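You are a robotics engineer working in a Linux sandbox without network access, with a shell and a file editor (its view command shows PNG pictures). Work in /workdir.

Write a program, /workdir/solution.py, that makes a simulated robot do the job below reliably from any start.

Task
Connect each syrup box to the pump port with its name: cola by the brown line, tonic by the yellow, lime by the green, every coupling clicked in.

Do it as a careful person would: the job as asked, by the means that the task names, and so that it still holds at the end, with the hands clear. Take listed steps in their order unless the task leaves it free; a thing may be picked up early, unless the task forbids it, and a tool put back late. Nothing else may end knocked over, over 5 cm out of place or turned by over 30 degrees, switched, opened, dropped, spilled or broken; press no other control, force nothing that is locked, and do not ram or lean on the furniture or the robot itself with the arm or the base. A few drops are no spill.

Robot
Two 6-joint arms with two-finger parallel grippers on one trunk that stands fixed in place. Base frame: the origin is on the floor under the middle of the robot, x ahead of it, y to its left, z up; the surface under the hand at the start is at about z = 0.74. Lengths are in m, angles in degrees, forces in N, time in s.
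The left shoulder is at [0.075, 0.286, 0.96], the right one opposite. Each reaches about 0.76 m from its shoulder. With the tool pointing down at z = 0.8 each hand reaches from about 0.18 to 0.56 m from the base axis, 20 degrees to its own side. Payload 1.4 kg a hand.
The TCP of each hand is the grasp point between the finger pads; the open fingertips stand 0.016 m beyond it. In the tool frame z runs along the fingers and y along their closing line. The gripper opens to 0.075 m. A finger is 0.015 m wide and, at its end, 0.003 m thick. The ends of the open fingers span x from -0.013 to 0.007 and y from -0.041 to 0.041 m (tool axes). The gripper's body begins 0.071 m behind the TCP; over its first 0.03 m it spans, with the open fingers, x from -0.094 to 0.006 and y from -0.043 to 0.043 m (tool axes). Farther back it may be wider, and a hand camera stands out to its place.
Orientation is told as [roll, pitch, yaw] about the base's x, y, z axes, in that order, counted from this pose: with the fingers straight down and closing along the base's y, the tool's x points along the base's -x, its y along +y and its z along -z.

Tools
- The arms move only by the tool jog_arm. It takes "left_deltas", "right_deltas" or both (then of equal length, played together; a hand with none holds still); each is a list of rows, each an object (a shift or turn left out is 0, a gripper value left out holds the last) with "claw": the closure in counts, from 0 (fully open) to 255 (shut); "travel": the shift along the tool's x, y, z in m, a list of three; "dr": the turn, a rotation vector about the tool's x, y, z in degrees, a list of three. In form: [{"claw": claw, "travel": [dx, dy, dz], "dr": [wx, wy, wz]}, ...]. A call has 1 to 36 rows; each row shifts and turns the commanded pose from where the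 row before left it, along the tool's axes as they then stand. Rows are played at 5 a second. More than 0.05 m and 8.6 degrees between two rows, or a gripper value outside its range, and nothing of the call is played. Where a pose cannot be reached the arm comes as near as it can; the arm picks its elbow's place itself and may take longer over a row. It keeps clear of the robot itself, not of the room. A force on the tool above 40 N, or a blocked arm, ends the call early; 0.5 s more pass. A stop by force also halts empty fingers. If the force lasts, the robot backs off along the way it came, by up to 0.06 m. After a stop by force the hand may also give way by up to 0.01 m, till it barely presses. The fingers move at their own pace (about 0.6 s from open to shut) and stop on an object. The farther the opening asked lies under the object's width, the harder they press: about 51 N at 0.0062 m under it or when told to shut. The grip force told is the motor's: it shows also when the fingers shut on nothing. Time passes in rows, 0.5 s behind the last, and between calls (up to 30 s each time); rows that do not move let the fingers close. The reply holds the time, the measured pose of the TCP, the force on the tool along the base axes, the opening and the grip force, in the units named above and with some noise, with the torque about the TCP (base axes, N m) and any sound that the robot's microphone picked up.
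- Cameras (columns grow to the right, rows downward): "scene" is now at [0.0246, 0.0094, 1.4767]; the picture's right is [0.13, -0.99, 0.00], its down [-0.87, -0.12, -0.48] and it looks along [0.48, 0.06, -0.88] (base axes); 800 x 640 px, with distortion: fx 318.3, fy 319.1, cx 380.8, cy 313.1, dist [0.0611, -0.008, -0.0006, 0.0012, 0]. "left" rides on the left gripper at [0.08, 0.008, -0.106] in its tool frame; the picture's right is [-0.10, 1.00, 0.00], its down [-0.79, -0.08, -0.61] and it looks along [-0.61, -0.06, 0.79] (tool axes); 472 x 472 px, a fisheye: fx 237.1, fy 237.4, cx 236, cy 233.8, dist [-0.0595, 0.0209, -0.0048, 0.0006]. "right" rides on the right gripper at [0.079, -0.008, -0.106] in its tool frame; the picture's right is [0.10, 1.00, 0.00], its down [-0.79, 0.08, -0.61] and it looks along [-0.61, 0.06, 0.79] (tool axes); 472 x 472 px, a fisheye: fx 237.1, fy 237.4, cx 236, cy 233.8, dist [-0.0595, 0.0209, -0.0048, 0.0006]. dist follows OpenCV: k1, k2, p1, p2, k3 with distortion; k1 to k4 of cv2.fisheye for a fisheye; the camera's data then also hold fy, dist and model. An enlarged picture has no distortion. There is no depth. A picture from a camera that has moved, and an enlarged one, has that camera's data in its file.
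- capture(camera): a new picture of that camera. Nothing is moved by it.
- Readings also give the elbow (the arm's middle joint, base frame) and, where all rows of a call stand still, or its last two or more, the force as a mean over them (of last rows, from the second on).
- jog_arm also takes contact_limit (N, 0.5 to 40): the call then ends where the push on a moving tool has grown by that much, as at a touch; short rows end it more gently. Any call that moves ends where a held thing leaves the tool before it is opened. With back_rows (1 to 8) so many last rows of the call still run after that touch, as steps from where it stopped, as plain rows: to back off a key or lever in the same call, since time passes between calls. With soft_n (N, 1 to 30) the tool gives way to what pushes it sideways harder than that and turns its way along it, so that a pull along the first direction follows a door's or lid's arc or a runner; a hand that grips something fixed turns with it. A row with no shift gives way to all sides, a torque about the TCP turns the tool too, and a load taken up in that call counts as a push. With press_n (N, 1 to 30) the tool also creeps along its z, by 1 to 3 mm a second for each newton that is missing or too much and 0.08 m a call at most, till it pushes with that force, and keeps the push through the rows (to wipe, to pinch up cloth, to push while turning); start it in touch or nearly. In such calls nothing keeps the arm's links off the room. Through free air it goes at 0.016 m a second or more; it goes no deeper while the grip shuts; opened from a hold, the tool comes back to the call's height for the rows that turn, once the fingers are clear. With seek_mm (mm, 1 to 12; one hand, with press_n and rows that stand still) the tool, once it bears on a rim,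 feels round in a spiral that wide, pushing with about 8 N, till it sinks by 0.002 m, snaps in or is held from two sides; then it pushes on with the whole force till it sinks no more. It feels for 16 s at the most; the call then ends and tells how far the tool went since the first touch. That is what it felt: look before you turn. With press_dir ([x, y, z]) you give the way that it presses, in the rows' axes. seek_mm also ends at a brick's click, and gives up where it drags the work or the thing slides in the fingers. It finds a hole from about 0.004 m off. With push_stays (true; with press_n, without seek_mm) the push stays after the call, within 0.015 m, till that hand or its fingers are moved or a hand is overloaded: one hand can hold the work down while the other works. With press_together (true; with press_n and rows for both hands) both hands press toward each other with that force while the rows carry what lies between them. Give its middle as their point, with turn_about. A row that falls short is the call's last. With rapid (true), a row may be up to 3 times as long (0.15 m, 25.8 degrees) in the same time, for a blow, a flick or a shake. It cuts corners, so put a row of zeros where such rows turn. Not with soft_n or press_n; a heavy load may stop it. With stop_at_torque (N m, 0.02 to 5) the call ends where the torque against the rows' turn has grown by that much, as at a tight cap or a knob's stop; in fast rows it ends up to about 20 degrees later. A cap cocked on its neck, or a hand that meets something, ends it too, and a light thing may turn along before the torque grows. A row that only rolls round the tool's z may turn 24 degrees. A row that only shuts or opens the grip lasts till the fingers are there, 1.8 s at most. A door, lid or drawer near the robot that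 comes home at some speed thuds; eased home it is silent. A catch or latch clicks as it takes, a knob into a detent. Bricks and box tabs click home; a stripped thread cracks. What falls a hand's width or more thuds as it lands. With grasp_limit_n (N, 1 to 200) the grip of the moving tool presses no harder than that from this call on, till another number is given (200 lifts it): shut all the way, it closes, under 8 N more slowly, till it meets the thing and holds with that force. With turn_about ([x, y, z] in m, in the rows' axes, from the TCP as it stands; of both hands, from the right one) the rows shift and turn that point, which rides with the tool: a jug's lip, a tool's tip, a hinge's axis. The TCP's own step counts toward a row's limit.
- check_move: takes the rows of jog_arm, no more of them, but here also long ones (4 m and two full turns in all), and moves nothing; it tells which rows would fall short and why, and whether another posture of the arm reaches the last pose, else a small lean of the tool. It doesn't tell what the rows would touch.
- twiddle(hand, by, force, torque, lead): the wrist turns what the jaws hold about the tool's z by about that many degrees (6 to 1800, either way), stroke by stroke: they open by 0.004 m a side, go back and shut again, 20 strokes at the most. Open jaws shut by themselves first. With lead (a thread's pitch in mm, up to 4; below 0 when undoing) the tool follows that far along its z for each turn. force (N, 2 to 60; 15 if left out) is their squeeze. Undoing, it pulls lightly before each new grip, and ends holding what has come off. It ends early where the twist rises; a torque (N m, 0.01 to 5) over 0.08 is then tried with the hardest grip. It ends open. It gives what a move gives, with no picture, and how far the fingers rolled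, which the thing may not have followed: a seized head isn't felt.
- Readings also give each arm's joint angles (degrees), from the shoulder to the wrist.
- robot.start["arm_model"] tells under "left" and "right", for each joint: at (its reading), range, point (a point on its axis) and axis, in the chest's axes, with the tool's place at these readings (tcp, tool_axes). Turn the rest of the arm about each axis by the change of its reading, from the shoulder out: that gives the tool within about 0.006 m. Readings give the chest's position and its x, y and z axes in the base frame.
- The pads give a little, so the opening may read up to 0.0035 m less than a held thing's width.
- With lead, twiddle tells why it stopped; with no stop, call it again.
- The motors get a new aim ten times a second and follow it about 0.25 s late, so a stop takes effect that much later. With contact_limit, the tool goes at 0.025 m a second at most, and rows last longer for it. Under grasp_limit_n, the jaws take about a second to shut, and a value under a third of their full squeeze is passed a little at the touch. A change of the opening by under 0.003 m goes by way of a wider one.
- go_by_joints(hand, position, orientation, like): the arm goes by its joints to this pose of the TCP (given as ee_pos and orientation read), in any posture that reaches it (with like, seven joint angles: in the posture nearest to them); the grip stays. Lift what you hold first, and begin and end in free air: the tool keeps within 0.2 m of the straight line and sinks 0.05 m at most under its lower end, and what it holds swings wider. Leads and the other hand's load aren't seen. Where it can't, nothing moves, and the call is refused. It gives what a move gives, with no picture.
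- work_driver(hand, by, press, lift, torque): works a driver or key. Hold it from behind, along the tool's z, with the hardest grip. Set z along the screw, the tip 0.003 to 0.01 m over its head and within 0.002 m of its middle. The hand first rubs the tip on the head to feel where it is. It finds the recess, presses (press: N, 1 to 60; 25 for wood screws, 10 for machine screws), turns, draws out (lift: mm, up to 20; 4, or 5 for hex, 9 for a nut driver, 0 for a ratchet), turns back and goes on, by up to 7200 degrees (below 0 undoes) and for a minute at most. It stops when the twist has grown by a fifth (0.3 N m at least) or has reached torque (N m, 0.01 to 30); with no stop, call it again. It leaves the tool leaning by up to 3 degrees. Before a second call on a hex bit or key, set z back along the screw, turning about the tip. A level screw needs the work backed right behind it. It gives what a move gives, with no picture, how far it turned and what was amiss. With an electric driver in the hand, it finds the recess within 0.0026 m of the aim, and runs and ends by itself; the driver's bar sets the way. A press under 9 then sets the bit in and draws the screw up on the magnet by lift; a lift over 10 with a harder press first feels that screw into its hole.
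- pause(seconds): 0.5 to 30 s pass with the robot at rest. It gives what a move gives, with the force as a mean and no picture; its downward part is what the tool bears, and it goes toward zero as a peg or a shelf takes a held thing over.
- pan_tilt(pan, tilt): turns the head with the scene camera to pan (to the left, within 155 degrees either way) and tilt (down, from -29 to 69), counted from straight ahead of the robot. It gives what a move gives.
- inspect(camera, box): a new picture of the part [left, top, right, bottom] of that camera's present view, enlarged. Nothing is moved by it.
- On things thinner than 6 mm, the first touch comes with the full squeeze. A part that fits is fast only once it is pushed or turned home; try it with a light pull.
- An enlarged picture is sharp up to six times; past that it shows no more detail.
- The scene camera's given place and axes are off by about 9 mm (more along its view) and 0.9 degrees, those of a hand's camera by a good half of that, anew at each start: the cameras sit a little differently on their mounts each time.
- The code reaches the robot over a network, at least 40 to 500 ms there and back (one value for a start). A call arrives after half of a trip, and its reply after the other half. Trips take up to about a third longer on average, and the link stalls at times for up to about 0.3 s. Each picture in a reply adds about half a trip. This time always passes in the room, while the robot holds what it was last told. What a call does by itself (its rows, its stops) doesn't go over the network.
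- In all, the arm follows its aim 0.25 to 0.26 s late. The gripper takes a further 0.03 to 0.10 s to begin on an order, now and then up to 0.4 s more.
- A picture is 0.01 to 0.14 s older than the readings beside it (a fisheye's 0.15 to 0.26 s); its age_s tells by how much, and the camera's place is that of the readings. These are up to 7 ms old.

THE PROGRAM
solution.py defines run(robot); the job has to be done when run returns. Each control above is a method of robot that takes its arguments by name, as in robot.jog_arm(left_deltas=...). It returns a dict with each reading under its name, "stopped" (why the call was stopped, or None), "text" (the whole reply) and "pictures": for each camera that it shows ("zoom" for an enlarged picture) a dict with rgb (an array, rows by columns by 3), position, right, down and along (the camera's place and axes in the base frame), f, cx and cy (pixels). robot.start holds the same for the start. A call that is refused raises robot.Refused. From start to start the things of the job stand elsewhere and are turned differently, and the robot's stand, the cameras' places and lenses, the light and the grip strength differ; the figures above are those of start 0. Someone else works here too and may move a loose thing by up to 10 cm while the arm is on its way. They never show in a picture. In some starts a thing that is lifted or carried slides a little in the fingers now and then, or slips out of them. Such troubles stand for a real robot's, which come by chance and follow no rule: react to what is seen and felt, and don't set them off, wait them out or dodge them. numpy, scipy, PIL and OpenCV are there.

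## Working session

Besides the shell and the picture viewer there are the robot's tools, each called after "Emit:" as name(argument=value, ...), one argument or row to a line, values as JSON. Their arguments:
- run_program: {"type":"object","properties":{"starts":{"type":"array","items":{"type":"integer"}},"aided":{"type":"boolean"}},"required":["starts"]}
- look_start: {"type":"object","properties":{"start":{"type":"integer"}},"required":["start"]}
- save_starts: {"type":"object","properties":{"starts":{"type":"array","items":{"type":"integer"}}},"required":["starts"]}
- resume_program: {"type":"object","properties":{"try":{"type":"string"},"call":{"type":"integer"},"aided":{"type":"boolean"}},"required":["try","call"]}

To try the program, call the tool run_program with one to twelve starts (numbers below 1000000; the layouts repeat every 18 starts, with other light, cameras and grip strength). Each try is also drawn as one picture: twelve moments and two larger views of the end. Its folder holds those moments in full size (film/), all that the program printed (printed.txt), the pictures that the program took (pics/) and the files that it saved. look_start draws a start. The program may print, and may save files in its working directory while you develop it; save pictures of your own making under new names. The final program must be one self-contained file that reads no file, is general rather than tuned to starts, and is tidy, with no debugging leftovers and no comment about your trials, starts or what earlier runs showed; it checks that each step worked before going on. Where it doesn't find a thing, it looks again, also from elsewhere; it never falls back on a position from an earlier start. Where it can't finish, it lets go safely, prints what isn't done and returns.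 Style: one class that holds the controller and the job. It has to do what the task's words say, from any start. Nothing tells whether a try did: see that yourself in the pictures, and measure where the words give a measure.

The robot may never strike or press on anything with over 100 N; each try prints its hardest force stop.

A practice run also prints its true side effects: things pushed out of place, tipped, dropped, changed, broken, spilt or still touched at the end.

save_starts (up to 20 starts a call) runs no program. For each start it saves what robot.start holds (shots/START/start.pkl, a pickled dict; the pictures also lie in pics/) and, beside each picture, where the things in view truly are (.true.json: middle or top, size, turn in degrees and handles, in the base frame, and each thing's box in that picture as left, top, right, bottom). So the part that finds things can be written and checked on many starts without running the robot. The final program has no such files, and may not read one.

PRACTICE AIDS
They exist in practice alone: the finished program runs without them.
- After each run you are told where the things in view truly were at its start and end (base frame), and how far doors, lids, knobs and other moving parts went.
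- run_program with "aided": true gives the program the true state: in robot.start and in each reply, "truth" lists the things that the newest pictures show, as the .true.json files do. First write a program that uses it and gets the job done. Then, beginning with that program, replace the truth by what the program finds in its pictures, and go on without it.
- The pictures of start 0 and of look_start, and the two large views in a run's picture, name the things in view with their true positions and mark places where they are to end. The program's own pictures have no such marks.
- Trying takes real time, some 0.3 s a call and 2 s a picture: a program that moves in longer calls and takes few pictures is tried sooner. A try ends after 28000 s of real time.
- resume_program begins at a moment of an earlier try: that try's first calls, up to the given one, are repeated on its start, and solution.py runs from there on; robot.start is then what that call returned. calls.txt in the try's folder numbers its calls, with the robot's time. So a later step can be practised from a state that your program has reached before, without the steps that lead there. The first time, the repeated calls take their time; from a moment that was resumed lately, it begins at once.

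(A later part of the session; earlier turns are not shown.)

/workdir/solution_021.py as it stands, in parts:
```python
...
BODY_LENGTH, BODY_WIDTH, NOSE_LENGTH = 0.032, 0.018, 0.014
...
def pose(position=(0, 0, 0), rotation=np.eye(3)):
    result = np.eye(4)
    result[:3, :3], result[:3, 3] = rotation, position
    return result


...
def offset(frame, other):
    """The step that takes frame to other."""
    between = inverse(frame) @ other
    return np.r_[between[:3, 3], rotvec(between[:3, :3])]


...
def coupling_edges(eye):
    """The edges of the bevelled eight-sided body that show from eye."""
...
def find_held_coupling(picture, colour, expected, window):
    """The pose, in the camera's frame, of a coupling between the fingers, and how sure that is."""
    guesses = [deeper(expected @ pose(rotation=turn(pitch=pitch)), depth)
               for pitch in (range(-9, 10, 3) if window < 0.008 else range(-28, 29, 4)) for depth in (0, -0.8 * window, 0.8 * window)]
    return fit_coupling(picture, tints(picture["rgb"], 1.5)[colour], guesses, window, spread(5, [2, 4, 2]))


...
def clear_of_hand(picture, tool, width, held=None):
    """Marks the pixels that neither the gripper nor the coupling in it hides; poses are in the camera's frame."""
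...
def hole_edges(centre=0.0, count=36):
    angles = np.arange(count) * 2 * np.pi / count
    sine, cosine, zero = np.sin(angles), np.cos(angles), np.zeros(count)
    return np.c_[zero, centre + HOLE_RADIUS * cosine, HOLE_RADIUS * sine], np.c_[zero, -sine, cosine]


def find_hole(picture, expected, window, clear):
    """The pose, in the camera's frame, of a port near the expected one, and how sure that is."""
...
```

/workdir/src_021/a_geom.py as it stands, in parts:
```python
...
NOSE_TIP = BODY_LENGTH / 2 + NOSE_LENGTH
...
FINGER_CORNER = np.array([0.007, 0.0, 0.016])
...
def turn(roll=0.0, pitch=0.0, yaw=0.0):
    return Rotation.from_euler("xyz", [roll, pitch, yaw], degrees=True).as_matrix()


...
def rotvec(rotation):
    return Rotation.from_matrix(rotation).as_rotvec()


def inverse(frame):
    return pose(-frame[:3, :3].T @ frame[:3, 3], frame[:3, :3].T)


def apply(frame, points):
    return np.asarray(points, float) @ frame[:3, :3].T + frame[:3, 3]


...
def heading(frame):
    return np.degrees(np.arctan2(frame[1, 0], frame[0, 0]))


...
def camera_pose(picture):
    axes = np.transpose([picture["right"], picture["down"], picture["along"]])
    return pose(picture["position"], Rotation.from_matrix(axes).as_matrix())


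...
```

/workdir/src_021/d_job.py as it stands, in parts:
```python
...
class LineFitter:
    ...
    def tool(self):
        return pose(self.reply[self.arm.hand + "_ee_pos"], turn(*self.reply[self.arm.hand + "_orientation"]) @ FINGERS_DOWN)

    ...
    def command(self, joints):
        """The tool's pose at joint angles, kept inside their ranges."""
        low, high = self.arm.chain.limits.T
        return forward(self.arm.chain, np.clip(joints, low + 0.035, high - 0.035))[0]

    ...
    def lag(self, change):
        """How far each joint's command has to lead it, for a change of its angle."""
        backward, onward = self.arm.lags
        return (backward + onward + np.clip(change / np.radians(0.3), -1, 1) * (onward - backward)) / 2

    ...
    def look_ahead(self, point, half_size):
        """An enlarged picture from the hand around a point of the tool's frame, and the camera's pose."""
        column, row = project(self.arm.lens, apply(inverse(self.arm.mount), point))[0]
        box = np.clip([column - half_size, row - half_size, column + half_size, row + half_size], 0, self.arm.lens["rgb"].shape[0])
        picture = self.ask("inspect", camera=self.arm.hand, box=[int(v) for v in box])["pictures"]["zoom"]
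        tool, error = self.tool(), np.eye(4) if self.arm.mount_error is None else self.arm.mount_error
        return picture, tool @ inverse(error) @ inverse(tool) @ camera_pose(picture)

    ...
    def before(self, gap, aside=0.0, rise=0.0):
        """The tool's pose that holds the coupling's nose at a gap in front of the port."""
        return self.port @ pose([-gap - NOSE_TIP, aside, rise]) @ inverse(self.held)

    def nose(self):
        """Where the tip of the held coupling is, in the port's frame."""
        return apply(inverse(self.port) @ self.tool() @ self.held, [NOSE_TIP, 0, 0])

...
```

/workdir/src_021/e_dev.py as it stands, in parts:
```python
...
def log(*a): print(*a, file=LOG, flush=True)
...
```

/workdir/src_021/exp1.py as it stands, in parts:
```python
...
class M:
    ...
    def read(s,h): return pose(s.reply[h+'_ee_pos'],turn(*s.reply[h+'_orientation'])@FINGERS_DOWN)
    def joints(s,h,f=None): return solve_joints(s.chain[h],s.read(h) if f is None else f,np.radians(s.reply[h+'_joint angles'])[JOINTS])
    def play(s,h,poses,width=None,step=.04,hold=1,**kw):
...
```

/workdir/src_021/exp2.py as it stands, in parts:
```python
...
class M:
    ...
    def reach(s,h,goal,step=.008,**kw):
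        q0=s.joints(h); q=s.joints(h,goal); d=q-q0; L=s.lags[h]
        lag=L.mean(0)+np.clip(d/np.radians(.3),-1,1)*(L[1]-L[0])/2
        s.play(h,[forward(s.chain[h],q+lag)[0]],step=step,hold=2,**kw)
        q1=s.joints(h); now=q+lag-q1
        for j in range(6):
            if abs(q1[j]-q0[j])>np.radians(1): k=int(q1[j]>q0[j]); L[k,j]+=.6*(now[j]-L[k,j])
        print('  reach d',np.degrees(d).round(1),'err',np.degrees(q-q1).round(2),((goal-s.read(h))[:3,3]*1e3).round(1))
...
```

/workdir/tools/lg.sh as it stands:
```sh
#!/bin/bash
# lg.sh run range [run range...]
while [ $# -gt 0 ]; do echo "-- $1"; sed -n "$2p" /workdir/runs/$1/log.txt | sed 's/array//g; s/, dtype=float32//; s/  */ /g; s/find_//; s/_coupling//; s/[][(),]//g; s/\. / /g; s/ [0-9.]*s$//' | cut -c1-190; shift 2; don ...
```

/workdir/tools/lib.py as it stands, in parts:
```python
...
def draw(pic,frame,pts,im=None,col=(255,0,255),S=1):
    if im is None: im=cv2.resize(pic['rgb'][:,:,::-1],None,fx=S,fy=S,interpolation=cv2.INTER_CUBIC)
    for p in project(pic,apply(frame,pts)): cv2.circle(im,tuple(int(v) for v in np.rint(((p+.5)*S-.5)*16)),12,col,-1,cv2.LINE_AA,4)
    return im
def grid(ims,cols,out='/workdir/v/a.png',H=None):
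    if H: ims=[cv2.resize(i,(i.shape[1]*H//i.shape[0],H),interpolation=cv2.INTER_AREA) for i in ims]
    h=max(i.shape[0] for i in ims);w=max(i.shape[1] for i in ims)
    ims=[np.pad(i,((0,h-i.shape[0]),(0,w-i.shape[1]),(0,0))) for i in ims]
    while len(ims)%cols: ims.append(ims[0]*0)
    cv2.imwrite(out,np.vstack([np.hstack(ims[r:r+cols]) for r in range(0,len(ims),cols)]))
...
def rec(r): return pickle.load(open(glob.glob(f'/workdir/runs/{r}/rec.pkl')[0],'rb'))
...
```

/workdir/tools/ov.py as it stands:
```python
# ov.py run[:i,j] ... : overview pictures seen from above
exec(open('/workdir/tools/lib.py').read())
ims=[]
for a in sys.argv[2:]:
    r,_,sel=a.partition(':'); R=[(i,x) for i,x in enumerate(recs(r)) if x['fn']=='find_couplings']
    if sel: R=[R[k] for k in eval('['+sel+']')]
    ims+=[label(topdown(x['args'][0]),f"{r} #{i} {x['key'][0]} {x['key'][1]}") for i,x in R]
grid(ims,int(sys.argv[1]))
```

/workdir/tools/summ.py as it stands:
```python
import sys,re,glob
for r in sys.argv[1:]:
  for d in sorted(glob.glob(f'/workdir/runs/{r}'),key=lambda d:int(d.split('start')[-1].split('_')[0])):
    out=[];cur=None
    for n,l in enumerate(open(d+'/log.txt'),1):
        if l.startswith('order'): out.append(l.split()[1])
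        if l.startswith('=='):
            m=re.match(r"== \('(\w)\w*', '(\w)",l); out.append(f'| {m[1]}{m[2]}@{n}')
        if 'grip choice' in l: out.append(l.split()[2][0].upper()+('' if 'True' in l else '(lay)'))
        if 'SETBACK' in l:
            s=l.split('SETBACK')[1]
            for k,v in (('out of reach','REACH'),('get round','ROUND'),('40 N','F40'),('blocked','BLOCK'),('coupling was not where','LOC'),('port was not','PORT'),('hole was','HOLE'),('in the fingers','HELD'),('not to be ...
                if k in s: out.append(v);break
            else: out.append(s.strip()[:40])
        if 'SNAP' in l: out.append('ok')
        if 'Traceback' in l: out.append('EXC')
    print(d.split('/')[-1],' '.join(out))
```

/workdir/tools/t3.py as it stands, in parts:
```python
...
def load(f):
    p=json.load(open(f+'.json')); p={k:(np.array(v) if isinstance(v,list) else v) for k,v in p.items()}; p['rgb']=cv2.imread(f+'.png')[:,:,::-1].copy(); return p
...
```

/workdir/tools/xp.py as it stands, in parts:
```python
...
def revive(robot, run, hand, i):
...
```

```bash
cd /workdir && cat > tools/t26.py <<'E'
# per insertion: hand twist, predicted drift, readings at first push
exec(open('/workdir/tools/lib.py').read())
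import re
rows=[]
for d in sorted(glob.glob('/workdir/runs/021_*')):
    R=pickle.load(open(d+'/rec.pkl','rb')); L=open(d+'/log.txt').read().split('\n'); ME={}
    for x in R:
        if x['fn']=='find_fingers': ME[x['hand']]=inverse(x['args'][1])@x['out'][0]
    st=ho=None
    for n,l in enumerate(L):
        m=re.match(r'\s+#(\d+) (find_station|find_hole)',l)
        if m:
            if m[2]=='find_station': st=R[int(m[1])]
            else: ho=R[int(m[1])]
        if l.startswith('    bear 8 '):
            tip=np.array([float(v) for v in re.search(r'tip \[([^\]]*)\]',l)[1].split()])
            E=ME[st['hand']]; cam=lambda r:r['tool']@inverse(E)@inverse(r['tool'])@camera_pose(r['args'][0])
            a=cam(st)@st['out'][0]; e=cam(st)@st['args'][4]; b=cam(ho)@ho['out'][0]
            Re=a[:3,:3]@turn(yaw=heading(e)).T
            nose0=1e3*apply(inverse(b)@ho['tool']@ho['held'],[NOSE_TIP,0,0])
            D=b[:3,:3]@(tip-nose0); pred=b[:3,:3].T@(np.eye(3)-Re)@D
            print(d[-3:],n+1,st['hand'][0],st['key'][0][0]+st['key'][1][0],'twist',np.degrees(rotvec(Re)).round(1),'nose0',nose0.round(0),'tip',tip,'pred',pred[1:].round(1))
            rows.append(np.r_[tip,pred[1:]])
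rows=np.array(rows); ok=rows[(rows[:,0]>4)&(rows[:,0]<13)]
print(len(ok),ok.mean(0),ok.std(0)); 
for k in (0,1): print(np.polyfit(ok[:,3+k],ok[:,1+k],1),np.corrcoef(ok[:,3+k],ok[:,1+k])[0,1])
E
python3 tools/t26.py | sed 's/  */ /g; s/\[ /[/g'
```

```text
180 33 r pC twist [1.6 -1.3 1.1] nose0 [-26. 3. -0.] tip [6.4 -2.1 -0.1] pred [-0.6 -0.6]
180 74 r pL twist [1.6 -2.2 1.7] nose0 [-42. 4. 3.] tip [6.9 -3.4 0.8] pred [-1.5 -1.6]
180 104 l bL twist [-2.6 0.3 2.7] nose0 [-31. -5. 0.] tip [11.4 -0.4 2.2] pred [-2.1 0.4]
180 133 l bT twist [-2. 0.4 3. ] nose0 [-29. -5. -3.] tip [10.6 -1.9 2.4] pred [-2.2 0.4]
180 166 r pT twist [0.5 -1.7 0.7] nose0 [-22. 3. 2.] tip [9.1 -0.2 1.6] pred [-0.4 -0.9]
180 195 l bC twist [-1.5 -0. 3.1] nose0 [-22. -7. -1.] tip [9.8 -0.4 2.2] pred [-1.8 0.1]
181 67 r pL twist [1.9 1.8 0.4] nose0 [-44. 3. -0.] tip [2.4 1.5 -1.2] pred [-0.4 1.6]
181 83 r pL twist [1.9 1.7 -0.1] nose0 [-35. -2. -4.] tip [4.6 -1.8 -2.3] pred [0.1 1.3]
181 95 r pL twist [1.9 1.9 0. ] nose0 [-33. 3. -3.] tip [3.7 0.2 6.1] pred [0.2 1.4]
181 158 l bL twist [1.9 1.5 -2.9] nose0 [-33. 1. -0.] tip [2.5 1.6 1.4] pred [1.9 1. ]
181 191 l bT twist [1.6 2.3 -3.2] nose0 [-25. -1. 5.] tip [8.4 -0.2 4.1] pred [1.8 1.3]
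181 224 r pT twist [1.6 1.5 0.1] nose0 [-35. 1. 0.] tip [3.2 -0.3 -0. ] pred [-0.1 1.1]
181 276 l bC twist [1.7 2.3 -2.3] nose0 [-26. -0. -5.] tip [9.6 -0.9 2. ] pred [1.6 1.4]
182 29 r pC twist [-3.3 1.5 3.1] nose0 [-40. -3. -1.] tip [1.3 -1.8 -0.2] pred [-2.2 1.2]
182 62 r pL twist [-3. 2.5 3. ] nose0 [-36. -1. -1.] tip [2.9 0.2 -2.4] pred [-1.9 1.7]
182 75 r pL twist [-4. 2.9 -1.6] nose0 [-28. -4. 4.] tip [4.1 -2. -1.6] pred [1.3 1.7]
182 105 l bL twist [-2.2 0.4 2.8] nose0 [-31. -4. -1.] tip [9.1 -0.8 1. ] pred [-2.1 0.4]
182 146 l bT twist [-2. 0.6 2.9] nose0 [-36. 0. -3.] tip [4.5 -0.6 -0.1] pred [-2.2 0.4]
182 179 r pT twist [-3.1 2.9 2.3] nose0 [-35. -1. -1.] tip [2.1 -1.1 -1.3] pred [-1.4 1.9]
182 213 l bC twist [-1.8 0.1 3. ] nose0 [-31. -1. -8.] tip [8.8 -1.5 0.5] pred [-2.3 0.1]
183 29 r pC twist [-0.9 -0.6 2. ] nose0 [-26. 4. 1.] tip [7.4 -0.6 1.3] pred [-1.2 -0.4]
183 62 r pL twist [-1. -0.3 2.1] nose0 [-30. 3. 3.] tip [11.3 -0.5 0.5] pred [-1.5 -0.3]
183 96 l bL twist [1.8 2.1 2.2] nose0 [-31. 0. 0.] tip [11. 0.1 1.6] pred [-1.6 1.6]
183 129 l bT twist [1.8 2.8 2.7] nose0 [-35. 2. -4.] tip [7.3 -0.4 2.4] pred [-1.9 2.2]
183 158 r pT twist [-0.9 0.3 1.5] nose0 [-28. -1. 1.] tip [7.1 0.7 2.8] pred [-1. 0.2]
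183 191 l bC twist [1.2 3.2 3. ] nose0 [-28. 2. -4.] tip [5.9 -0.6 1.9] pred [-1.7 1.9]
187 25 r pC twist [0.3 -0. 1.3] nose0 [-29. 0. -0.] tip [9.4 -2.8 1. ] pred [-0.8 0. ]
187 54 r pL twist [0.5 -0.6 1.2] nose0 [-29. 5. -1.] tip [9.6 -2.7 0.3] pred [-0.8 -0.3]
187 88 l bL twist [-1.3 -0.1 -2.2] nose0 [-31. -2. -0.] tip [6.5 3.1 1.5] pred [1.4 0.1]
187 121 l bT twist [-0.9 0.3 -3.2] nose0 [-34. -3. -3.] tip [2.9 0.2 -1.4] pred [2.1 0.3]
187 150 r pT twist [-0.2 -0.3 0.8] nose0 [-27. 1. 1.] tip [8.3 -1.6 1.2] pred [-0.5 -0.2]
187 179 l bC twist [0.6 -0.1 -2. ] nose0 [-30. -7. -0.] tip [1. -0.4 1.8] pred [1.1 -0.1]
189 33 l pC twist [3.3 -0.2 -2.7] nose0 [-37. -2. -0.] tip [0.1 -0.3 -3.7] pred [1.5 -0.1]
189 62 l pC twist [2.6 0.1 -3.6] nose0 [-34. -2. 2.] tip [-1.3 0.9 -6.7] pred [1.7 0.1]
189 78 l pC twist [2.6 -0.1 0.1] nose0 [-38. 0. -2.] tip [0.6 -0.8 2.6] pred [0.2 0.2]
189 115 l pC twist [2.5 -0.4 -3.7] nose0 [-35. -4. -3.] tip [-2.1 0. -4.4] pred [2.1 -0.2]
189 131 l pC twist [2.7 -0.2 -0.1] nose0 [-37. -1. -1.] tip [0.5 -1. -3. ] pred [-0. 0.1]
189 146 l pC twist [2.3 0.1 -0.6] nose0 [-38. 2. -2.] tip [0.3 -0.7 1.3] pred [0.6 0.4]
189 183 l pC twist [2.5 -0.5 -3.8] nose0 [-39. -2. -4.] tip [0.1 -0.8 -2.5] pred [2.7 -0.2]
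189 199 l pC twist [2.7 -0.3 0. ] nose0 [-35. -1. -1.] tip [1.3 -0.1 -3.3] pred [-0.1 0. ]
189 215 l pC twist [2.3 -0.1 -0.6] nose0 [-36. -1. -0.] tip [0.4 -1.2 2.5] pred [0.5 0.2]
189 252 l pC twist [3.2 -0.4 -3. ] nose0 [-37. -2. -3.] tip [0. 0.2 -2.3] pred [2. -0.2]
189 268 l pC twist [2.7 -0.3 -0.8] nose0 [-36. 1. -0.] tip [1.4 0.3 -4.8] pred [0.3 0.1]
189 284 l pC twist [2.7 -0.3 -0. ] nose0 [-38. -2. -2.] tip [-0.1 -0.6 0.5] pred [0.1 0. ]
189 337 r pL twist [2.6 -2.2 2.3] nose0 [-30. -2. -5.] tip [4.7 1.8 1.2] pred [-1.1 -1.5]
189 349 r pL twist [2.7 -2.6 0.1] nose0 [-28. 2. -4.] tip [9.6 -4.4 0.7] pred [0.2 -1.4]
189 433 l bT twist [2. 1.8 -4.7] nose0 [-28. 2. 1.] tip [0.5 0.3 -4.6] pred [2.1 1. ]
189 446 l bT twist [2.5 1.8 0.8] nose0 [-22. 7. 2.] tip [1.1 3.2 -5. ] pred [-0.6 0.9]
189 458 l bT twist [2.4 2. -0.1] nose0 [-27. 6. 1.] tip [7.9 1.8 4.2] pred [0.2 1.5]
189 491 r pT twist [2.7 -2.4 2.6] nose0 [-25. 5. -0.] tip [11. -3.4 1.1] pred [-1.6 -1. ]
189 524 l bC twist [2.3 2. -3.9] nose0 [-29. 1. -6.] tip [8.5 1.4 2.9] pred [2.9 1.4]
191 33 r pC twist [-2.2 3.3 0.4] nose0 [-35. 3. -1.] tip [9.2 1.7 3.2] pred [-0.5 2.3]
191 66 r pL twist [-1.1 3.1 1. ] nose0 [-33. 0. -1.] tip [4.2 0.4 -0.7] pred [-0.7 1.9]
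191 116 l bT twist [1.8 -1.4 -1.4] nose0 [-21. 0. -4.] tip [6. 1.1 -0.5] pred [0.8 -0.7]
191 149 r pT twist [-0.7 3.7 0.8] nose0 [-36. 2. -2.] tip [8.8 0.6 3.7] pred [-0.7 2.8]
191 178 l bC twist [2. -1.1 -2. ] nose0 [-18. -0. 2.] tip [9. 1.6 1. ] pred [0.9 -0.6]
194 25 r pC twist [-2.7 0.4 5.1] nose0 [-23. 1. 3.] tip [9.5 -2.8 1.6] pred [-2.8 0.1]
194 64 r pL twist [-2.7 0.5 4.9] nose0 [-25. 1. 2.] tip [0.9 1.7 -1.2] pred [-2.1 0.2]
194 77 r pL twist [-2.6 0.2 -0.1] nose0 [-19. -4. 2.] tip [12. -3.7 1.4] pred [0.1 0.1]
194 109 l bL twist [-4.9 -2.8 -2.2] nose0 [-22. -3. -11.] tip [7.2 4. 1.1] pred [0. -0.8]
194 141 l bT twist [-3.4 -4.1 -2. ] nose0 [-25. -5. -7.] tip [-4.2 -2.1 -6.4] pred [0.6 -1.3]
194 153 l bT twist [-3. -5.1 0.8] nose0 [-15. -2. -2.] tip [7.8 2.7 1.2] pred [-0.5 -1.8]
194 204 r pT twist [-2. 0.5 3.5] nose0 [-25. 0. 3.] tip [11.2 -3.4 1.2] pred [-2.1 0.1]
194 234 l bC twist [-1.7 -4.7 -1.8] nose0 [-22. -7. -6.] tip [-4.8 -3.4 -5.1] pred [0.5 -1.3]
194 246 l bC twist [-1.5 -5.6 0.1] nose0 [-16. -2. -2.] tip [7.5 1.2 1.2] pred [-0.1 -2.3]
196 29 l pC twist [0.3 -2.7 3.3] nose0 [-35. -1. -5.] tip [6.5 2.3 -1.5] pred [-2.3 -2. ]
196 67 r pL twist [1.4 -4. 0. ] nose0 [-32. 1. -8.] tip [5.9 -2.5 2.2] pred [0.3 -2.4]
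196 79 r pL twist [1.7 -4.3 0.1] nose0 [-31. 3. -1.] tip [14.9 6.6 18.5] pred [0.8 -3.3]
196 102 r pL twist [1.4 -4.5 3.2] nose0 [-21. -5. -0.] tip [18.2 -1.2 12.9] pred [-1.6 -3. ]
196 152 r pL twist [1.2 -4.2 1.1] nose0 [-34. -0. -8.] tip [5.8 -1.6 2.4] pred [-0.5 -2.9]
196 164 r pL twist [1.4 -4.4 -1. ] nose0 [-27. 0. 0.] tip [7.5 -4.4 -0.8] pred [0.6 -2.6]
196 197 l bL twist [0.3 -1.7 1.2] nose0 [-30. 2. -1.] tip [5.6 -0.2 0.9] pred [-0.8 -1. ]
196 230 l bT twist [1.4 -0.7 1.4] nose0 [-28. -4. -4.] tip [6.6 -0.9 1.4] pred [-0.7 -0.5]
196 259 r pT twist [0.3 -4.3 0.9] nose0 [-24. 3. 1.] tip [5.9 -2. -0.3] pred [-0.5 -2.2]
196 288 l bC twist [2.2 -0.2 1.6] nose0 [-26. -5. -0.] tip [1.5 0.5 -0.1] pred [-0.7 -0.3]
196 305 l bC twist [2.5 -0.4 1. ] nose0 [-35. 1. 1.] tip [1.8 0. -2.5] pred [-0.8 -0.2]
196 318 l bC twist [2.4 -0.8 -0.1] nose0 [-26. 0. 1.] tip [3.1 -0.8 3. ] pred [0.1 -0.4]
46 [7.9348 -0.6565 1.2174 -0.6248 -0.0889] [2.0866 1.9948 1.3843 1.2472 1.404 ]
[0.3058 -0.4654] 0.1912113724732885
[0.3055 1.2446] 0.3098273882041675
```

```bash
cd /workdir && cat src/r1.py src/r2.py | cut -c1-200; cat tools/mkres.py; grep -n "" runs/021_start189/calls.txt | sed -n 1,40p | cut -c1-140; sed -n 20,35p runs/021_start189/log.txt | cut -c1-150
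```

```text
def run(robot):
    m,held,P=restore(robot); h='left'; col='green'
    pre=lambda gap:P@pose([-gap-NOSE_TIP,0,0])@inverse(held)
    L=m.lags[h].copy(); sg=np.sign(m.joints(h,pre(0))-m.joints(h,pre(.01))); lag=np.where(sg>0,L[1],L[0]); back=np.where(sg>0,L[0],L[1])
    def cmd(F,x=None):
        if x is None: x=apply(inverse(P)@m.read(h)@held,[NOSE_TIP,0,0])[0]
        q=m.joints(h,pre(-x)); J=forward(m.chain[h],q)[1]
        tip=apply(m.read(h)@held,[NOSE_TIP,0,0])-m.read(h)[:3,3]; f=P[:3,0]*F
        return forward(m.chain[h],q+(lag if F>0 else back if F<0 else L.mean(0))+J.T@np.r_[f,np.cross(tip,f)]/STIFFNESS)[0]
    def push(Fs,x=None,step=.015):
        m.play(h,[cmd(F,x) for F in Fs],step=step,hold=2); m.state(h,held,P,f'F{Fs[-1]}')
    m.reach(h,pre(-.005)); m.state(h,held,P,'in')
    push([1,2,3,4],.012); push([6,8],.014); push([0]); m.zoom(h,FINGER_CORNER+[-.012,0,0],45,'a '+col)
    push([2,4,6,8,10,12],.018); push([6,0]); m.zoom(h,FINGER_CORNER+[-.012,0,0],45,'b '+col)
    push([-1]);push([-2]);push([-3])
    push([2,4,6,8,10,12],.018); push([13]); push([14]); push([15]); push([16]); push([17]);push([18])
    push([0]); m.zoom(h,FINGER_CORNER+[-.012,0,0],45,'c '+col)
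    push([2,4,6,8,10,12,14,16,18,20,22,24,26],.02,step=.04)
    push([0])
    for F in (-1,-2,-3,-4,-5,-6,-8): push([F],.018)
    push([0])
    pickle.dump(m.rec,open('rec.pkl','wb'))
def run(robot):
    m,held,P0=restore(robot); h='left'; col='green'
    P=P0
    pre=lambda gap:P@pose([-gap-NOSE_TIP,0,0])@inverse(held)
    L=m.lags[h].copy(); sg=np.sign(m.joints(h,pre(0))-m.joints(h,pre(.01))); lag=np.where(sg>0,L[1],L[0]); back=np.where(sg>0,L[0],L[1])
    def cmd(F,x=None):
        if x is None: x=apply(inverse(P)@m.read(h)@held,[NOSE_TIP,0,0])[0]
        q=m.joints(h,pre(-x)); J=forward(m.chain[h],q)[1]
        tip=apply(m.read(h)@held,[NOSE_TIP,0,0])-m.read(h)[:3,3]; f=P0[:3,0]*F
        return forward(m.chain[h],q+(lag if F>0 else back if F<0 else L.mean(0))+J.T@np.r_[f,np.cross(tip,f)]/STIFFNESS)[0]
    def push(Fs,x=None,step=.03):
        m.play(h,[cmd(F,x) for F in Fs],step=step,hold=2); m.state(h,held,P0,f'  F{Fs[-1]}')
    for dy,dz,pitch,yaw in ((2.5,0,0,0),(-2.5,0,0,0),(0,2.5,0,0),(0,-2.5,0,0),(4.5,0,0,0),(0,-4.5,0,0),(0,4.5,0,0),(0,0,0,6),(0,0,0,-15),(0,0,7,0),(0,0,-7,0),(0,0,0,-5)):
        print('==',dy,dz,pitch,yaw); P=P0@pose([0,dy/1e3,dz/1e3],turn(0,pitch,yaw))
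        m.reach(h,pre(.025),step=.02); m.reach(h,pre(-.002)); m.state(h,held,P0,'  in')
        push([1,2,3,4],.008); push([6,8],.012)
        if yaw==-5: break
        push([0]); 
        for F in (-3,-6,-9,-12):
            push([F])
            if apply(inverse(P0)@m.read(h)@held,[NOSE_TIP,0,0])[0]<0: break
    push([10,12,14,16,18,20,22,24,24,18,12,6,0],.019,step=.05)
    pickle.dump(m.rec,open('rec.pkl','wb'))
import sys,pickle,numpy as np
run,body=sys.argv[1],sys.argv[2]
st=open(f'/workdir/runs/{run}/state.pkl','rb').read(); S=pickle.load(open(f'/workdir/shots/{int(run.split("start")[1])%18}/start.pkl','rb'))
base={k:S[k] for k in ('arm_model','chest position','chest axes')}
fish={h:{k:v for k,v in S['pictures'][h].items() if k!='rgb'} for h in('left','right')}
src=''.join(open(f'/workdir/src/{f}.py').read() for f in('a_geom','b_vis','exp2'))
src+=f'''
def restore(robot):
    m=M.__new__(M); m.robot=robot; m.reply=robot.start
    base,m.fish,S=pickle.loads({pickle.dumps((base,fish,{k:S[k] for k in S if 'ee_pos' in k or 'orientation' in k}))!r})
    m.chain={{h:arm_chain(base,h) for h in HANDS}}
    m.mount={{h:inverse(pose(S[h+'_ee_pos'],turn(*S[h+'_orientation'])@FINGERS_DOWN))@camera_pose(m.fish[h]) for h in HANDS}}
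    held,P,m.aim,m.lags,m.fix=pickle.loads({st!r}); m.truth={{}}; m.rec=[]
    return m,held,P
'''+open(body).read()
open('/workdir/solution.py','w').write(src)
1:1 2.5 s jog_arm
2:2 5.5 s jog_arm
3:3 7.3 s pan_tilt
4:4 7.8 s capture
5:5 8.5 s inspect
6:6 10.6 s inspect
7:7 12.5 s inspect
8:8 14.8 s inspect
9:9 16.5 s inspect
10:10 20.1 s check_move
11:11 22.9 s jog_arm
12:12 23.4 s inspect
13:13 28.2 s jog_arm
14:14 28.6 s inspect
15:15 33.7 s jog_arm
16:16 34.3 s inspect
17:17 37.2 s jog_arm
18:18 37.7 s inspect
19:19 40.1 s jog_arm
20:20 40.6 s inspect
21:21 43.1 s jog_arm
22:22 43.6 s inspect
23:23 46.0 s jog_arm
24:24 46.5 s inspect
25:25 49.7 s jog_arm
26:26 54.6 s jog_arm
27:27 55.1 s inspect
28:28 59.2 s jog_arm
29:29 59.7 s inspect
30:30 62.5 s jog_arm
31:31 62.9 s inspect
32:32 66.2 s jog_arm
33:33 69.1 s jog_arm
34:34 72.7 s jog_arm
35:35 75.8 s jog_arm
36:36 79.0 s jog_arm
37:37 82.2 s jog_arm
38:38 85.2 s jog_arm
39:39 88.5 s jog_arm
40:40 91.7 s jog_arm
  #11 find_lying_coupling (0.008, array([ 0.1, -0.1, -0.2, -0. , -0. , -0.1]), array([0.42, 0.7 ])) 0.7s
  grip 0.0169 50.1
    reach err [ 8.7 -5.5  0. ] miss [-0.  -0.7  0.3  2.4  0.1  0.5] lag [ 0.1  0.5  0.   0.2  0.1 -0. ] t 54.6
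  #12 find_station (array([-11.7,  11.7,   2.4,   3.3,  -0.1,  -2.7]), array([0.64, 0.84], dtype=float32)) 1.3s
    reach err [-5.9  4.  -8. ] miss [ 0.  -0.8 -0.7 -0.1  0.1 -0.2] lag [ 0.1  0.1 -0.3  0.1  0.1 -0.1] t 59.2
  #13 find_held_coupling (0.004, array([ 2.5, -0.3,  1.1,  0.2, -0.3,  0.6]), array([0.58, 0.77])) 0.7s
    corner [-12.6   0.5  -4.4]
  #14 find_hole (array([  9.4, -11.4,  -3.5]), array([0.76, 0.95], dtype=float32)) 0.1s
    reach err [ 2.3 -2.6  2.7] miss [-0.1  0.1  0.5 -0.1 -0.1 -0.1] lag [ 0.   0.1 -0.1  0.1  0.1 -0.2] t 62.5
  #15 find_held_coupling (0.004, array([-1.2,  0.6, -0.1,  0.2,  0.3, -0.1]), array([0.59, 0.76])) 0.8s
    corner [-11.4  -0.1  -4.4]
  #16 find_hole (array([2. , 0.6, 1.1]), array([0.8, 1. ], dtype=float32)) 0.1s
    reach err [-6.7  0.5 -3.8] miss [-0.2 -0.2 -0.1 -1.2  0.8  0.4] lag [ 0.   0.1 -0.1  0.1  0.1 -0.2] t 66.2
    bear 8 tip [ 0.1 -0.3 -3.7] [ 0.2  1.1 -0.8] F [-8.  0.  0.]
    bear 26 tip [ 9.7  4.3 -1.3] [ 0.3 -0.5 -0.2] F [-6.  2. -1.]
   ! 75.8 ['stopped in row 10 (left hand): the arm was blocked; the commanded pose is now the measured one']
```

```bash
cd /workdir && sed -n 35,50p runs/021_start189/log.txt | cut -c1-120; cat > solution.py <<'E'
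exec(open('/workdir/tools/xp.py').read())
def run(robot):
    m,P=revive(robot,'021_start189','left',16); m.port=P; m.arm.aim=m.tool(); rng=np.random.default_rng(1)
    m.play([m.tool()]); 
    def err(y,z,gap): return (1e3*(m.nose()-[-gap,y,z])).round(1)
    def dither(goal,n=8,hi=1.6,lo=.6,centre=None):
        q=m.joints(goal); lags=m.arm.lags; mid=lags.mean(0) if centre is None else centre; w=(lags[1]-lags[0])/2*np.array([1,1,-1,1,1,1])
        path=[]
        for k,a in enumerate(np.linspace(hi,lo,n)): path+=2*[m.command(q+mid+(-1)**k*a*w)]
        m.play(path+[m.command(q+mid)],step=.045,rest=1)
        return m.joints(m.arm.aim)-m.joints(m.tool())
    T=[(rng.uniform(-.004,.004),rng.uniform(-.004,.004)) for _ in range(6)]
    for y,z in T:
        m.reach(m.before(.026,0,0),step=.018); m.reach(m.before(.012,y,z)); a=err(y,z,.012)
        m.reach(m.before(.012,y,z)); b=err(y,z,.012); m.reach(m.before(.012,y,z)); print('A',a,b,err(y,z,.012))
    c=None
    for y,z in T:
        t=m.reply['t']; lead=dither(m.before(.014,y,z),centre=c); print('D',err(y,z,.014),np.degrees(lead).round(2),round(m.reply['t']-t,1)); c=lead
    for y,z in T:
        g=m.before(.012,y,z); q=m.joints(g); s=np.sign(m.joints(m.before(0,y,z))-q); run=np.maximum(np.abs(q-m.joints(m.before(.026,y,z))),np.radians(.8))
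        m.play([m.command(q-s*run+m.lag(-s))],step=.02,rest=1); q0=m.joints(m.tool())
        m.play([m.command(q+m.lag(s))],step=.012); lead=m.joints(m.arm.aim)-m.joints(m.tool())
        print('R',err(y,z,.012),np.degrees(lead).round(2),s,np.degrees(m.joints(m.tool())-q0).round(1))
        m.arm.lags=m.arm.lags+(lead-m.lag(s))
    out=[]
    for gap in (.016,.012,.008,.005):
        m.reach(m.before(gap)); pic,cam=m.look_ahead(FINGER_CORNER-[.02,0,0],48); out.append((pic,cam,m.tool(),m.held,m.port)); print(err(0,0,gap))
    pickle.dump(out,open('close.pkl','wb'))
E
```

```text
   ! 75.8 ['stopped in row 10 (left hand): the arm was blocked; the commanded pose is now the measured one']
    bear 31 tip [10.3  4.7 -0.5] [ 0.8  0.6 -0.5] F [-2. -0.  1.]
   ! 79.0 ['stopped in row 11 (left hand): the arm was blocked; the commanded pose is now the measured one']
    bear 31 tip [11.9  5.   0.4] [ 0.9  0.4 -0.7] F [-4. -1.  0.]
   ! 82.2 ['stopped in row 11 (left hand): the arm was blocked; the commanded pose is now the measured one']
    bear 31 tip [11.6  5.4  0. ] [0.2 1.2 1.7] F [-5. -0. -0.]
   ! 85.2 ['stopped in row 10 (left hand): the arm was blocked; the commanded pose is now the measured one']
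    bear 31 tip [11.   4.9 -0.9] [ 1.9  1.6 -3.7] F [-3. -0.  1.]
   ! 88.5 ['stopped in row 12 (left hand): the arm was blocked; the commanded pose is now the measured one']
    bear 31 tip [12.2  6.1  0.4] [ 1.5  3.3 -1.2] F [-6. -1.  0.]
   ! 91.7 ['stopped in row 10 (left hand): the arm was blocked; the commanded pose is now the measured one']
    bear 31 tip [10.2  5.2 -4.1] [ 1.6  0.1 -1.1] F [-3.  1. -0.]
    bear 0 tip [ 8.4  4.1 -4.9] [ 1.1  0.5 -0.3] F [-2.  0. -0.]
    bear -3 tip [-0.2  3.7 -7.4] [1.3 2.1 0.1] F [ 2.  0. -0.]
    bear -6 tip [-32.7   9.9 -21.9] [ 2.9  6.9 -0.7] F [ 2. -2. -1.]
    reach err [ 4.2 -0.   1.4] miss [ 0.1 -0.4  0.9 -0.4 -0.7 -0.3] lag [ 0.   0.1 -0.1  0.1  0.1 -0.2] t 98.2
```

Emit:
resume_program(
  try="021_start189",
  call=31,
)

```text
start 189: the program ran to its end; ended at 153 s after 51 calls; force stops 0; side effects: cola coupling b is still touched; picture: runs/022_start189/film.png
truly, at the start (base frame, m): green line middle [0.447, 0.146, 0.744]; green coupling middle [0.453, 0.412, 0.749], turned 176.0 degrees; green coupling middle [0.441, -0.12, 0.749], turned 176.0 degrees; brown line middle [0.387, 0.18, 0.744]; brown coupling middle [0.375, 0.446, 0.749], turned 180.0 degrees; brown coupling middle [0.4, -0.086, 0.749], turned 180.0 degrees; yellow line middle [0.339, 0.169, 0.744]; yellow coupling middle [0.336, 0.435, 0.749], turned 177.0 degrees; yellow coupling middle [0.341, -0.097, 0.749], turned 178.0 degrees; lime syrup box middle [0.571, 0.2, 0.786], turned -90.0 degrees; tonic syrup box middle [0.571, 0.305, 0.786], turned -90.0 degrees; syrup pump unit middle [0.554, -0.003, 0.794], turned -92.0 degrees; cola syrup box middle [0.571, 0.41, 0.786], turned -90.0 degrees; small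 green bottle middle [0.265, -0.465, 0.802], turned -14.0 degrees
truly, at the end (base frame, m): green line middle [0.447, 0.146, 0.744]; green coupling middle [0.453, 0.412, 0.749], turned 176.0 degrees; green coupling middle [0.441, -0.12, 0.749], turned 176.0 degrees; brown line middle [0.361, 0.248, 0.752]; brown coupling middle [0.413, 0.497, 0.749], turned 167.0 degrees; brown coupling middle [0.443, 0.077, 0.78], turned -105.0 degrees; yellow line middle [0.334, 0.169, 0.744]; yellow coupling middle [0.336, 0.435, 0.749], turned 163.0 degrees; yellow coupling middle [0.341, -0.097, 0.749], turned 170.0 degrees; syrup pump unit middle [0.554, -0.003, 0.794], turned -92.0 degrees; lime syrup box middle [0.571, 0.2, 0.786], turned -90.0 degrees; small green bottle middle [0.265, -0.465, 0.802], turned -14.0 degrees; small purple bottle middle [0.35, -0.465, 0.802], turned 5.0 degrees; small blue bottle middle [0.265, -0.575, 0.802], turned -7.0 degrees; small orange bottle middle [0.35, -0.575, 0.802], turned 9.0 degrees; tonic syrup box middle [0.571, 0.305, 0.786], turned -90.0 degrees
truly, parts that move: teal takeaway box left front ear turns from 90 (shut) to 0 (open) degrees: 0 at the start, 0 to 0 on the way, 0 at the end; teal takeaway box inner wall turns from 90 (shut) to 0 (open) degrees: 0 at the start, 0 to 0 on the way, 0 at the end; teal takeaway box wall top turns from 90 (shut) to 0 (open) degrees: 0 at the start, 0 to 0 on the way, 0 at the end; teal takeaway box front wall turns from 90 (shut) to 0 (open) degrees: -0 at the start, -0 to -0 on the way, -0 at the end; teal takeaway box left side turns from 90 (shut) to 0 (open) degrees: 0 at the start, 0 to 0 on the way, 0 at the end; teal takeaway box right front ear turns from 90 (shut) to 0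 (open) degrees: 0 at the start, 0 to 0 on the way, 0 at the end
A [2.8 1.2 0.3] [ 0.7 -1.3 -0.1] [ 1.1 -0.5 -0.5]
A [ 3.  -0.1  3.9] [ 0.8 -0.4  1.2] [1.4 0.7 1.2]
A [-0.8  2.4 -0.9] [ 0.2 -0.8  1.4] [0.9 0.7 1.6]
A [-0.4  1.5 -0.3] [ 0.9 -1.2  2.7] [ 2.  -1.7  3. ]
A [-2.5  0.9 -1.7] [ 0.4 -0.6  0.8] [ 0.1 -0.5  0.7]
A [-0.3  0.1  0. ] [ 0.3 -0.6  1.9] [ 0.9 -0.6  1.1]
D [ 0.9  0.6 -0.1] [-0.41 -1.21  0.57  0.87 -0.79 -0.34] 4.7
D [0.1 0.7 1.2] [-0.39 -1.02  0.57  0.67 -0.88 -0.29] 4.7
D [-0.1 -0.7 -0.6] [-0.4  -1.11  0.6   0.75 -0.72 -0.35] 4.7
D [ 0.1 -1.3 -0.2] [-0.56 -1.25  0.75  0.74 -0.81 -0.29] 4.7
D [-0.6  1.3  0.7] [-0.48 -0.96  0.43  0.81 -0.83 -0.27] 4.6
D [ 0.  -0.9 -0.2] [-0.56 -1.08  0.6   0.71 -0.8  -0.23] 4.7
R [ 2.9 -0.6  1.8] [-0.66  0.08  0.25  1.27 -1.58 -0.64] [-1.  1. -1.  1. -1. -1.] [-0.7  2.2 -3.9  1.5 -0.7 -1. ]
R [-1.  -0.1 -0.5] [-0.78  0.06  0.18  1.19 -1.73 -1.02] [-1.  1. -1.  1. -1. -1.] [-0.9  2.  -3.8  1.2 -0.8 -0.5]
R [-1.7 -0.7 -1. ] [-0.85  0.19 -0.3   1.58 -1.5  -1.13] [-1.  1. -1.  1. -1. -1.] [-0.7  2.  -3.5  0.8 -0.8 -0.8]
R [1.8 0.3 1.2] [-0.88  0.1   0.07  1.39 -1.89 -1.11] [-1.  1. -1.  1. -1. -1.] [-0.9  2.5 -4.2  1.6 -0.6 -0.7]
R [ 0.3  0.6 -1.1] [-0.58  0.04 -0.05  1.64 -1.37 -0.88] [-1.  1. -1.  1. -1. -1.] [-0.9  2.  -3.5  0.6 -0.8 -1. ]
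R [ 0.  -0.6 -0.4] [-0.67 -0.03 -0.16  1.93 -1.46 -0.91] [-1.  1. -1.  1. -1. -1.] [-0.8  2.1 -3.4  0.9 -1.  -0.7]
[-1.2  1.7 -1.4]
[ 1.  -0.3  1.7]
[ 0.  -0.7  1. ]
[-2.1  0.5 -0.8]
```

```bash
cd /workdir && cp solution_021.py solution.py && ls runs/022_start189 && cat > tools/t27.py <<'E'
exec(open('/workdir/tools/lib.py').read())
ims=[]
for pic,cam,tool,held,port in pickle.load(open('/workdir/runs/022_start189/close.pkl','rb')):
    t=inverse(cam)@tool
    seen,sc,fo=find_held_coupling(pic,'brown',t@held,.004); held=inverse(t)@seen
    clear=clear_of_hand(pic,t@pose([0,held[1,3],0]),BODY_WIDTH,t@held)
    h,s,f=find_hole(pic,inverse(cam)@port,.008,clear)
    print(sc,fo,s,f,1e3*offset(inverse(cam)@port,h)[:3],1e3*apply(inverse(h)@seen,[NOSE_TIP,0,0]))
    im=draw(pic,inverse(cam)@port,hole_edges()[0]); im=draw(pic,h,hole_edges()[0],im,(0,255,0)); im=draw(pic,seen,coupling_edges(inverse(seen)[:3,3])[0],im,(255,255,0)); im[clear==0]=im[clear==0]*.8
    ims.append(im)
grid(ims,2,H=520)
E
python3 tools/t27.py
```

```text
calls.txt
close.pkl
film
film.png
pics
printed.txt
solution.py
0.57958135581801 0.7712144 0.7633882 1.0 [-1.5017  1.1394  0.7327] [-16.4195   0.3057  -2.3856]
0.5414022251456726 0.7656565 0.5190978 1.0 [-6.8189  3.5695  2.2747] [-5.4437 -3.4054 -1.5938]
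0.5299280288942021 0.7267139 0.34264797 0.19770129 [  7.9333 -14.5143   8.8374] [-16.3341  13.8709  -7.9419]
0.5374174917794511 0.7694541 0.4391893 1.0 [ 6.2588  3.6811 -1.9778] [-13.8002  -3.4233   1.0344]
```

View /workdir/v/a.png

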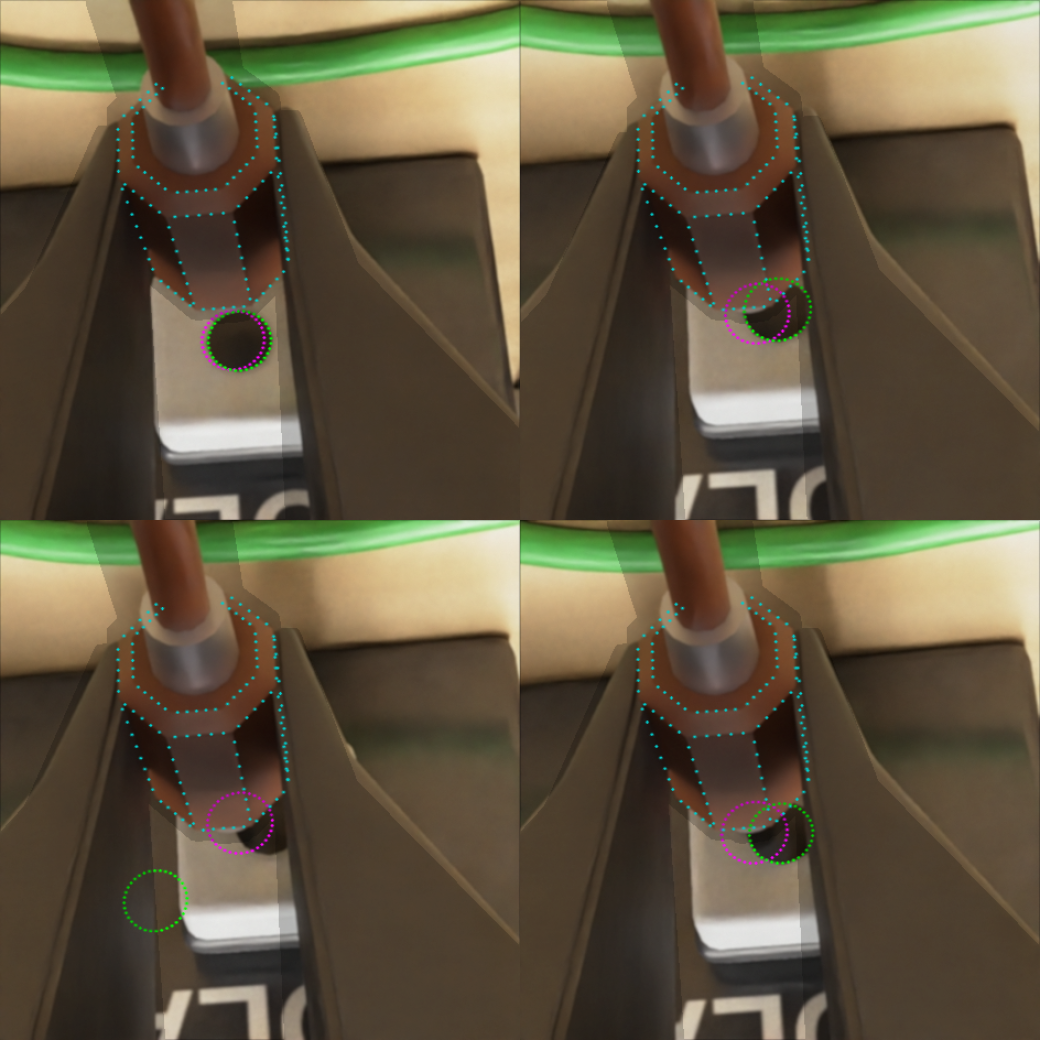

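```bash
cd /workdir && tools/lg.sh 021_start189 51,82 | cut -c1-110; grep find_ports runs/021_start189/log.txt | grep -o "'pC', [0-9.]*, \[[^]]*\]" | head; grep -l seek src*/* ; python3 - <<'E'
import re,glob,numpy as np
out=[]
for d in sorted(glob.glob('/workdir/runs/021_*')):
    L=open(d+'/log.txt').read().split('\n')
    for n,l in enumerate(L):
        if l.startswith('=='): k=l[5]
        if l.startswith('  SNAP'):
            b=[x for x in L[n-14:n] if x.startswith('    bear')]
            t=lambda s:[float(v) for v in re.search(r'tip \[([^\]]*)\]',s)[1].split()]
            j=max(i for i in range(n) if L[i].startswith('    bear 8 '))
            pushes=[x for x in L[j+1:n] if re.match(r'    bear (26|31)',x)]
            out.append((k,len(pushes),t(L[j])[0],*t(pushes[-1])) if pushes else (k,0,t(L[j])[0],*t(L[j])))
for k in 'pb':
    a=np.array([o[1:] for o in out if o[0]==k]); print(k,len(a),'pushes',np.bincount(a[:,0].astype(int)),'median',np.median(a[:,1:],0),'sd',a[:,1:].std(0).round(1)); print(np.sort(a[:,2]))
E
```

```text
-- 021_start189
 reach err 11.8 -1.7 7.7 miss  0.3 -0.1 1.3 1.1 -0.9 -0.1 lag  0.2 -0 0.6 0.1 -0.3 -0.3 t 100.5
 #17 station  2.1 15.4 0.2 -0.7 0.2 -3.6 0.65 0.79
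 reach err -5 1.2 -5.9 miss -0.1 -0.6 -0.3 -0.3 0.2 0.1 lag  0.1 -0.3 0.5 -0 -0.2 -0.2 t 105.0
 #18 held 0.004  0.4 -0.1 -0  -0.3 -0.1 -0.4 0.57 0.71
 corner -11.8 -0.1 -4.3
 #19 hole  7.3 -11.5 -1.8 0.8  0.89
 reach err  5.6 -3 3.6 miss  0 -0.1 1 -0.1 -0.3 -0.5 lag  0.1 -0.3 1 -0 -0.4 -0.4 t 108.0
 #20 held 0.004 -0.4 0.4 -0.2 0.1 0.1 0  0.59 0.73
 corner -11.5 -0.4 -4.2
 #21 hole 3.5 1.3 0.6 0.79 1 
 reach err -8.3 2.1 -3.9 miss -0.2 -0 -0.5 -1.3 0.4 0.1 lag  0.1 -0.3 1 -0 -0.4 -0.4 t 111.7
 bear 8 tip -1.3 0.9 -6.7  0.4 1.2 -0.4 F -7 2 0.
 ! 116.9 'stopped in row 8 left hand: the arm was blocked; the commanded pose is now the measured one'
 bear 26 tip -1.3 0.7 -6.3  0.5 1.3 -1  F -2 -1 0.
 bear 0 tip -4.2 -0.9 -8.7  0.1 1.3 -0.9 F  2 -1 -1.
 reach err -0.1 0.8 -1.7 miss  0.1 -0 -0.5 0.8 -0.1 -0.1 lag  0.1 -0.3 1 -0 -0.4 -0.4 t 120.1
 reach err  5.1 -1.4 1.3 miss -0 0.7 -1.6 3.2 -0.5 -0.1 lag  0.1 -0.3 0.2 0.7 -0.6 -0.5 t 122.4
 #22 station -11.7 10.5 1.2 -0  -0.1 0.1 0.63 0.82
 reach err  0.1 0.9 -1.5 miss  0.1 -0.2 -0.1 0.2 0.1 0.1 lag  0.2 -0.4 0.2 0.9 -0.6 -0.4 t 126.8
 #23 held 0.004  1.5 -0.6 0.4 -0.1 -0.3 -0.1 0.59 0.75
 corner -13 0.2 -4.5
 #24 hole  8.2 -11.1 -1.7 0.74 0.96
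 reach err  1.4 -0.7 0.1 miss -0 0.1 -0.3 0.9 -0.1 0.1 lag  0.2 -0.4 0 1.3 -0.6 -0.4 t 129.6
 #25 held 0.004 -1.9 1  -0.2 0.3 0.1 0.4 0.57 0.71
 corner -11.1 -0.8 -4.4
 #26 hole 1.2 0.3 0.5 0.79 1 
 reach err -6.6 -0.2 -1  miss -0.3 0.3 -0.4 -0.9 0.6 0.2 lag  0.2 -0.4 0 1.3 -0.6 -0.4 t 133.5
 bear 8 tip  0.6 -0.8 2.6 -0 0.7 -0.6 F -6 1 -0.
 ! 138.7 'stopped in row 8 left hand: the arm was blocked; the commanded pose is now the measured one'
 bear 26 tip  0.6 -0.9 2.8  0.3 0.7 -1.4 F -2 -0 0.
 bear 0 tip -2 -2.5 1.2  0 1.1 -0.9 F  0 0 -0.
 reach err  1.3 -1.3 2.8 miss -0 0.2 0.5 -0.5 0.1 -0.2 lag  0.2 -0.4 0 1.3 -0.6 -0.4 t 141.8
'pC', 0.89, [0.471, 0.07]
'pC', 0.88, [0.472, 0.07]
'pC', 0.89, [0.471, 0.07]
'pC', 0.88, [0.472, 0.07]
'pC', 0.91, [0.483, 0.074]
'pC', 0.9, [0.483, 0.074]
'pC', 0.91, [0.483, 0.074]
'pC', 0.9, [0.483, 0.074]
'pC', 0.9, [0.483, 0.073]
'pC', 0.9, [0.483, 0.074]
p 25 pushes [ 0 23  2] median [ 7.5 19.6 -1.9  1.8] sd [2.9 8.6 6.  2.3]
[13.  14.4 15.6 16.  16.  16.1 16.3 16.4 17.9 17.9 19.2 19.5 19.6 21.1
 26.1 26.9 28.8 29.2 29.8 31.3 32.9 33.5 35.4 40.9 43.3]
b 25 pushes [ 0 25] median [ 7.5 15.9  0.3  1. ] sd [2.7 1.7 2.2 1.7]
[11.4 12.1 13.6 13.6 14.5 14.5 14.5 15.1 15.2 15.6 15.7 15.9 15.9 16.
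 16.1 16.6 16.7 16.9 17.  17.1 17.1 17.3 17.4 17.8 17.9]
```

```bash
cd /workdir && python3 tools/summ.py '021_start191' '021_start189' '021_start181' '021_start197' | cut -c1-600; python3 tools/ov.py 3 021_start191:0,1,2 021_start189:4,5,6
```

```text
021_start191 | pC@3 R ok | pL@41 R ok | bL@74 REACH | bL@79 REACH | bL@84 REACH | bL@89 REACH | bT@94 L ok | pT@124 R ok | bC@157 L ok | bL@188 UNSEEN | bL@196 UNSEEN | bL@204 UNSEEN | bL@214 UNSEEN | bL@222 UNSEEN | bL@230 UNSEEN
021_start189 | pC@3 L NOCLICK | pC@86 L NOCLICK | pC@154 L NOCLICK | pC@223 L NOCLICK | pL@292 L F40 | pL@307 R ok | bL@357 L ROUND | bL@375 REACH | bL@380 REACH | bL@385 REACH | bT@390 L ROUND | bT@408 L ok | pT@466 R ok | bC@499 L ok | pC@534 L LOC | pC@547 L LOC | pC@563 EXC
021_start181 | pC@3 L REACH | pC@23 L REACH | pC@29 L REACH | pC@35 L REACH | pL@41 R ok | bL@103 L HELD | bL@129 L ok | bT@166 L ok | pT@199 R ok | bC@233 L ROUND | bC@251 L ok | pC@286 UNSEEN | pC@294 R LOC | pC@307 R LOC | pC@320 R LOC | pC@331 UNSEEN | pC@339 EXC
021_start197 | pC@3 L REACH | pC@10 L REACH | pC@16 L REACH | pC@22 L REACH | pL@28 R HOLE | pL@68 R HOLE | pL@107 R HOLE | pL@142 R HOLE | bL@181 L HOLE | bL@220 L HOLE | bL@259 L HOLE | bL@298 L HOLE | bT@337 L HOLE | bT@376 L F40 | bT@389 L HOLE | bT@428 L HOLE | pT@467 EXC
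```

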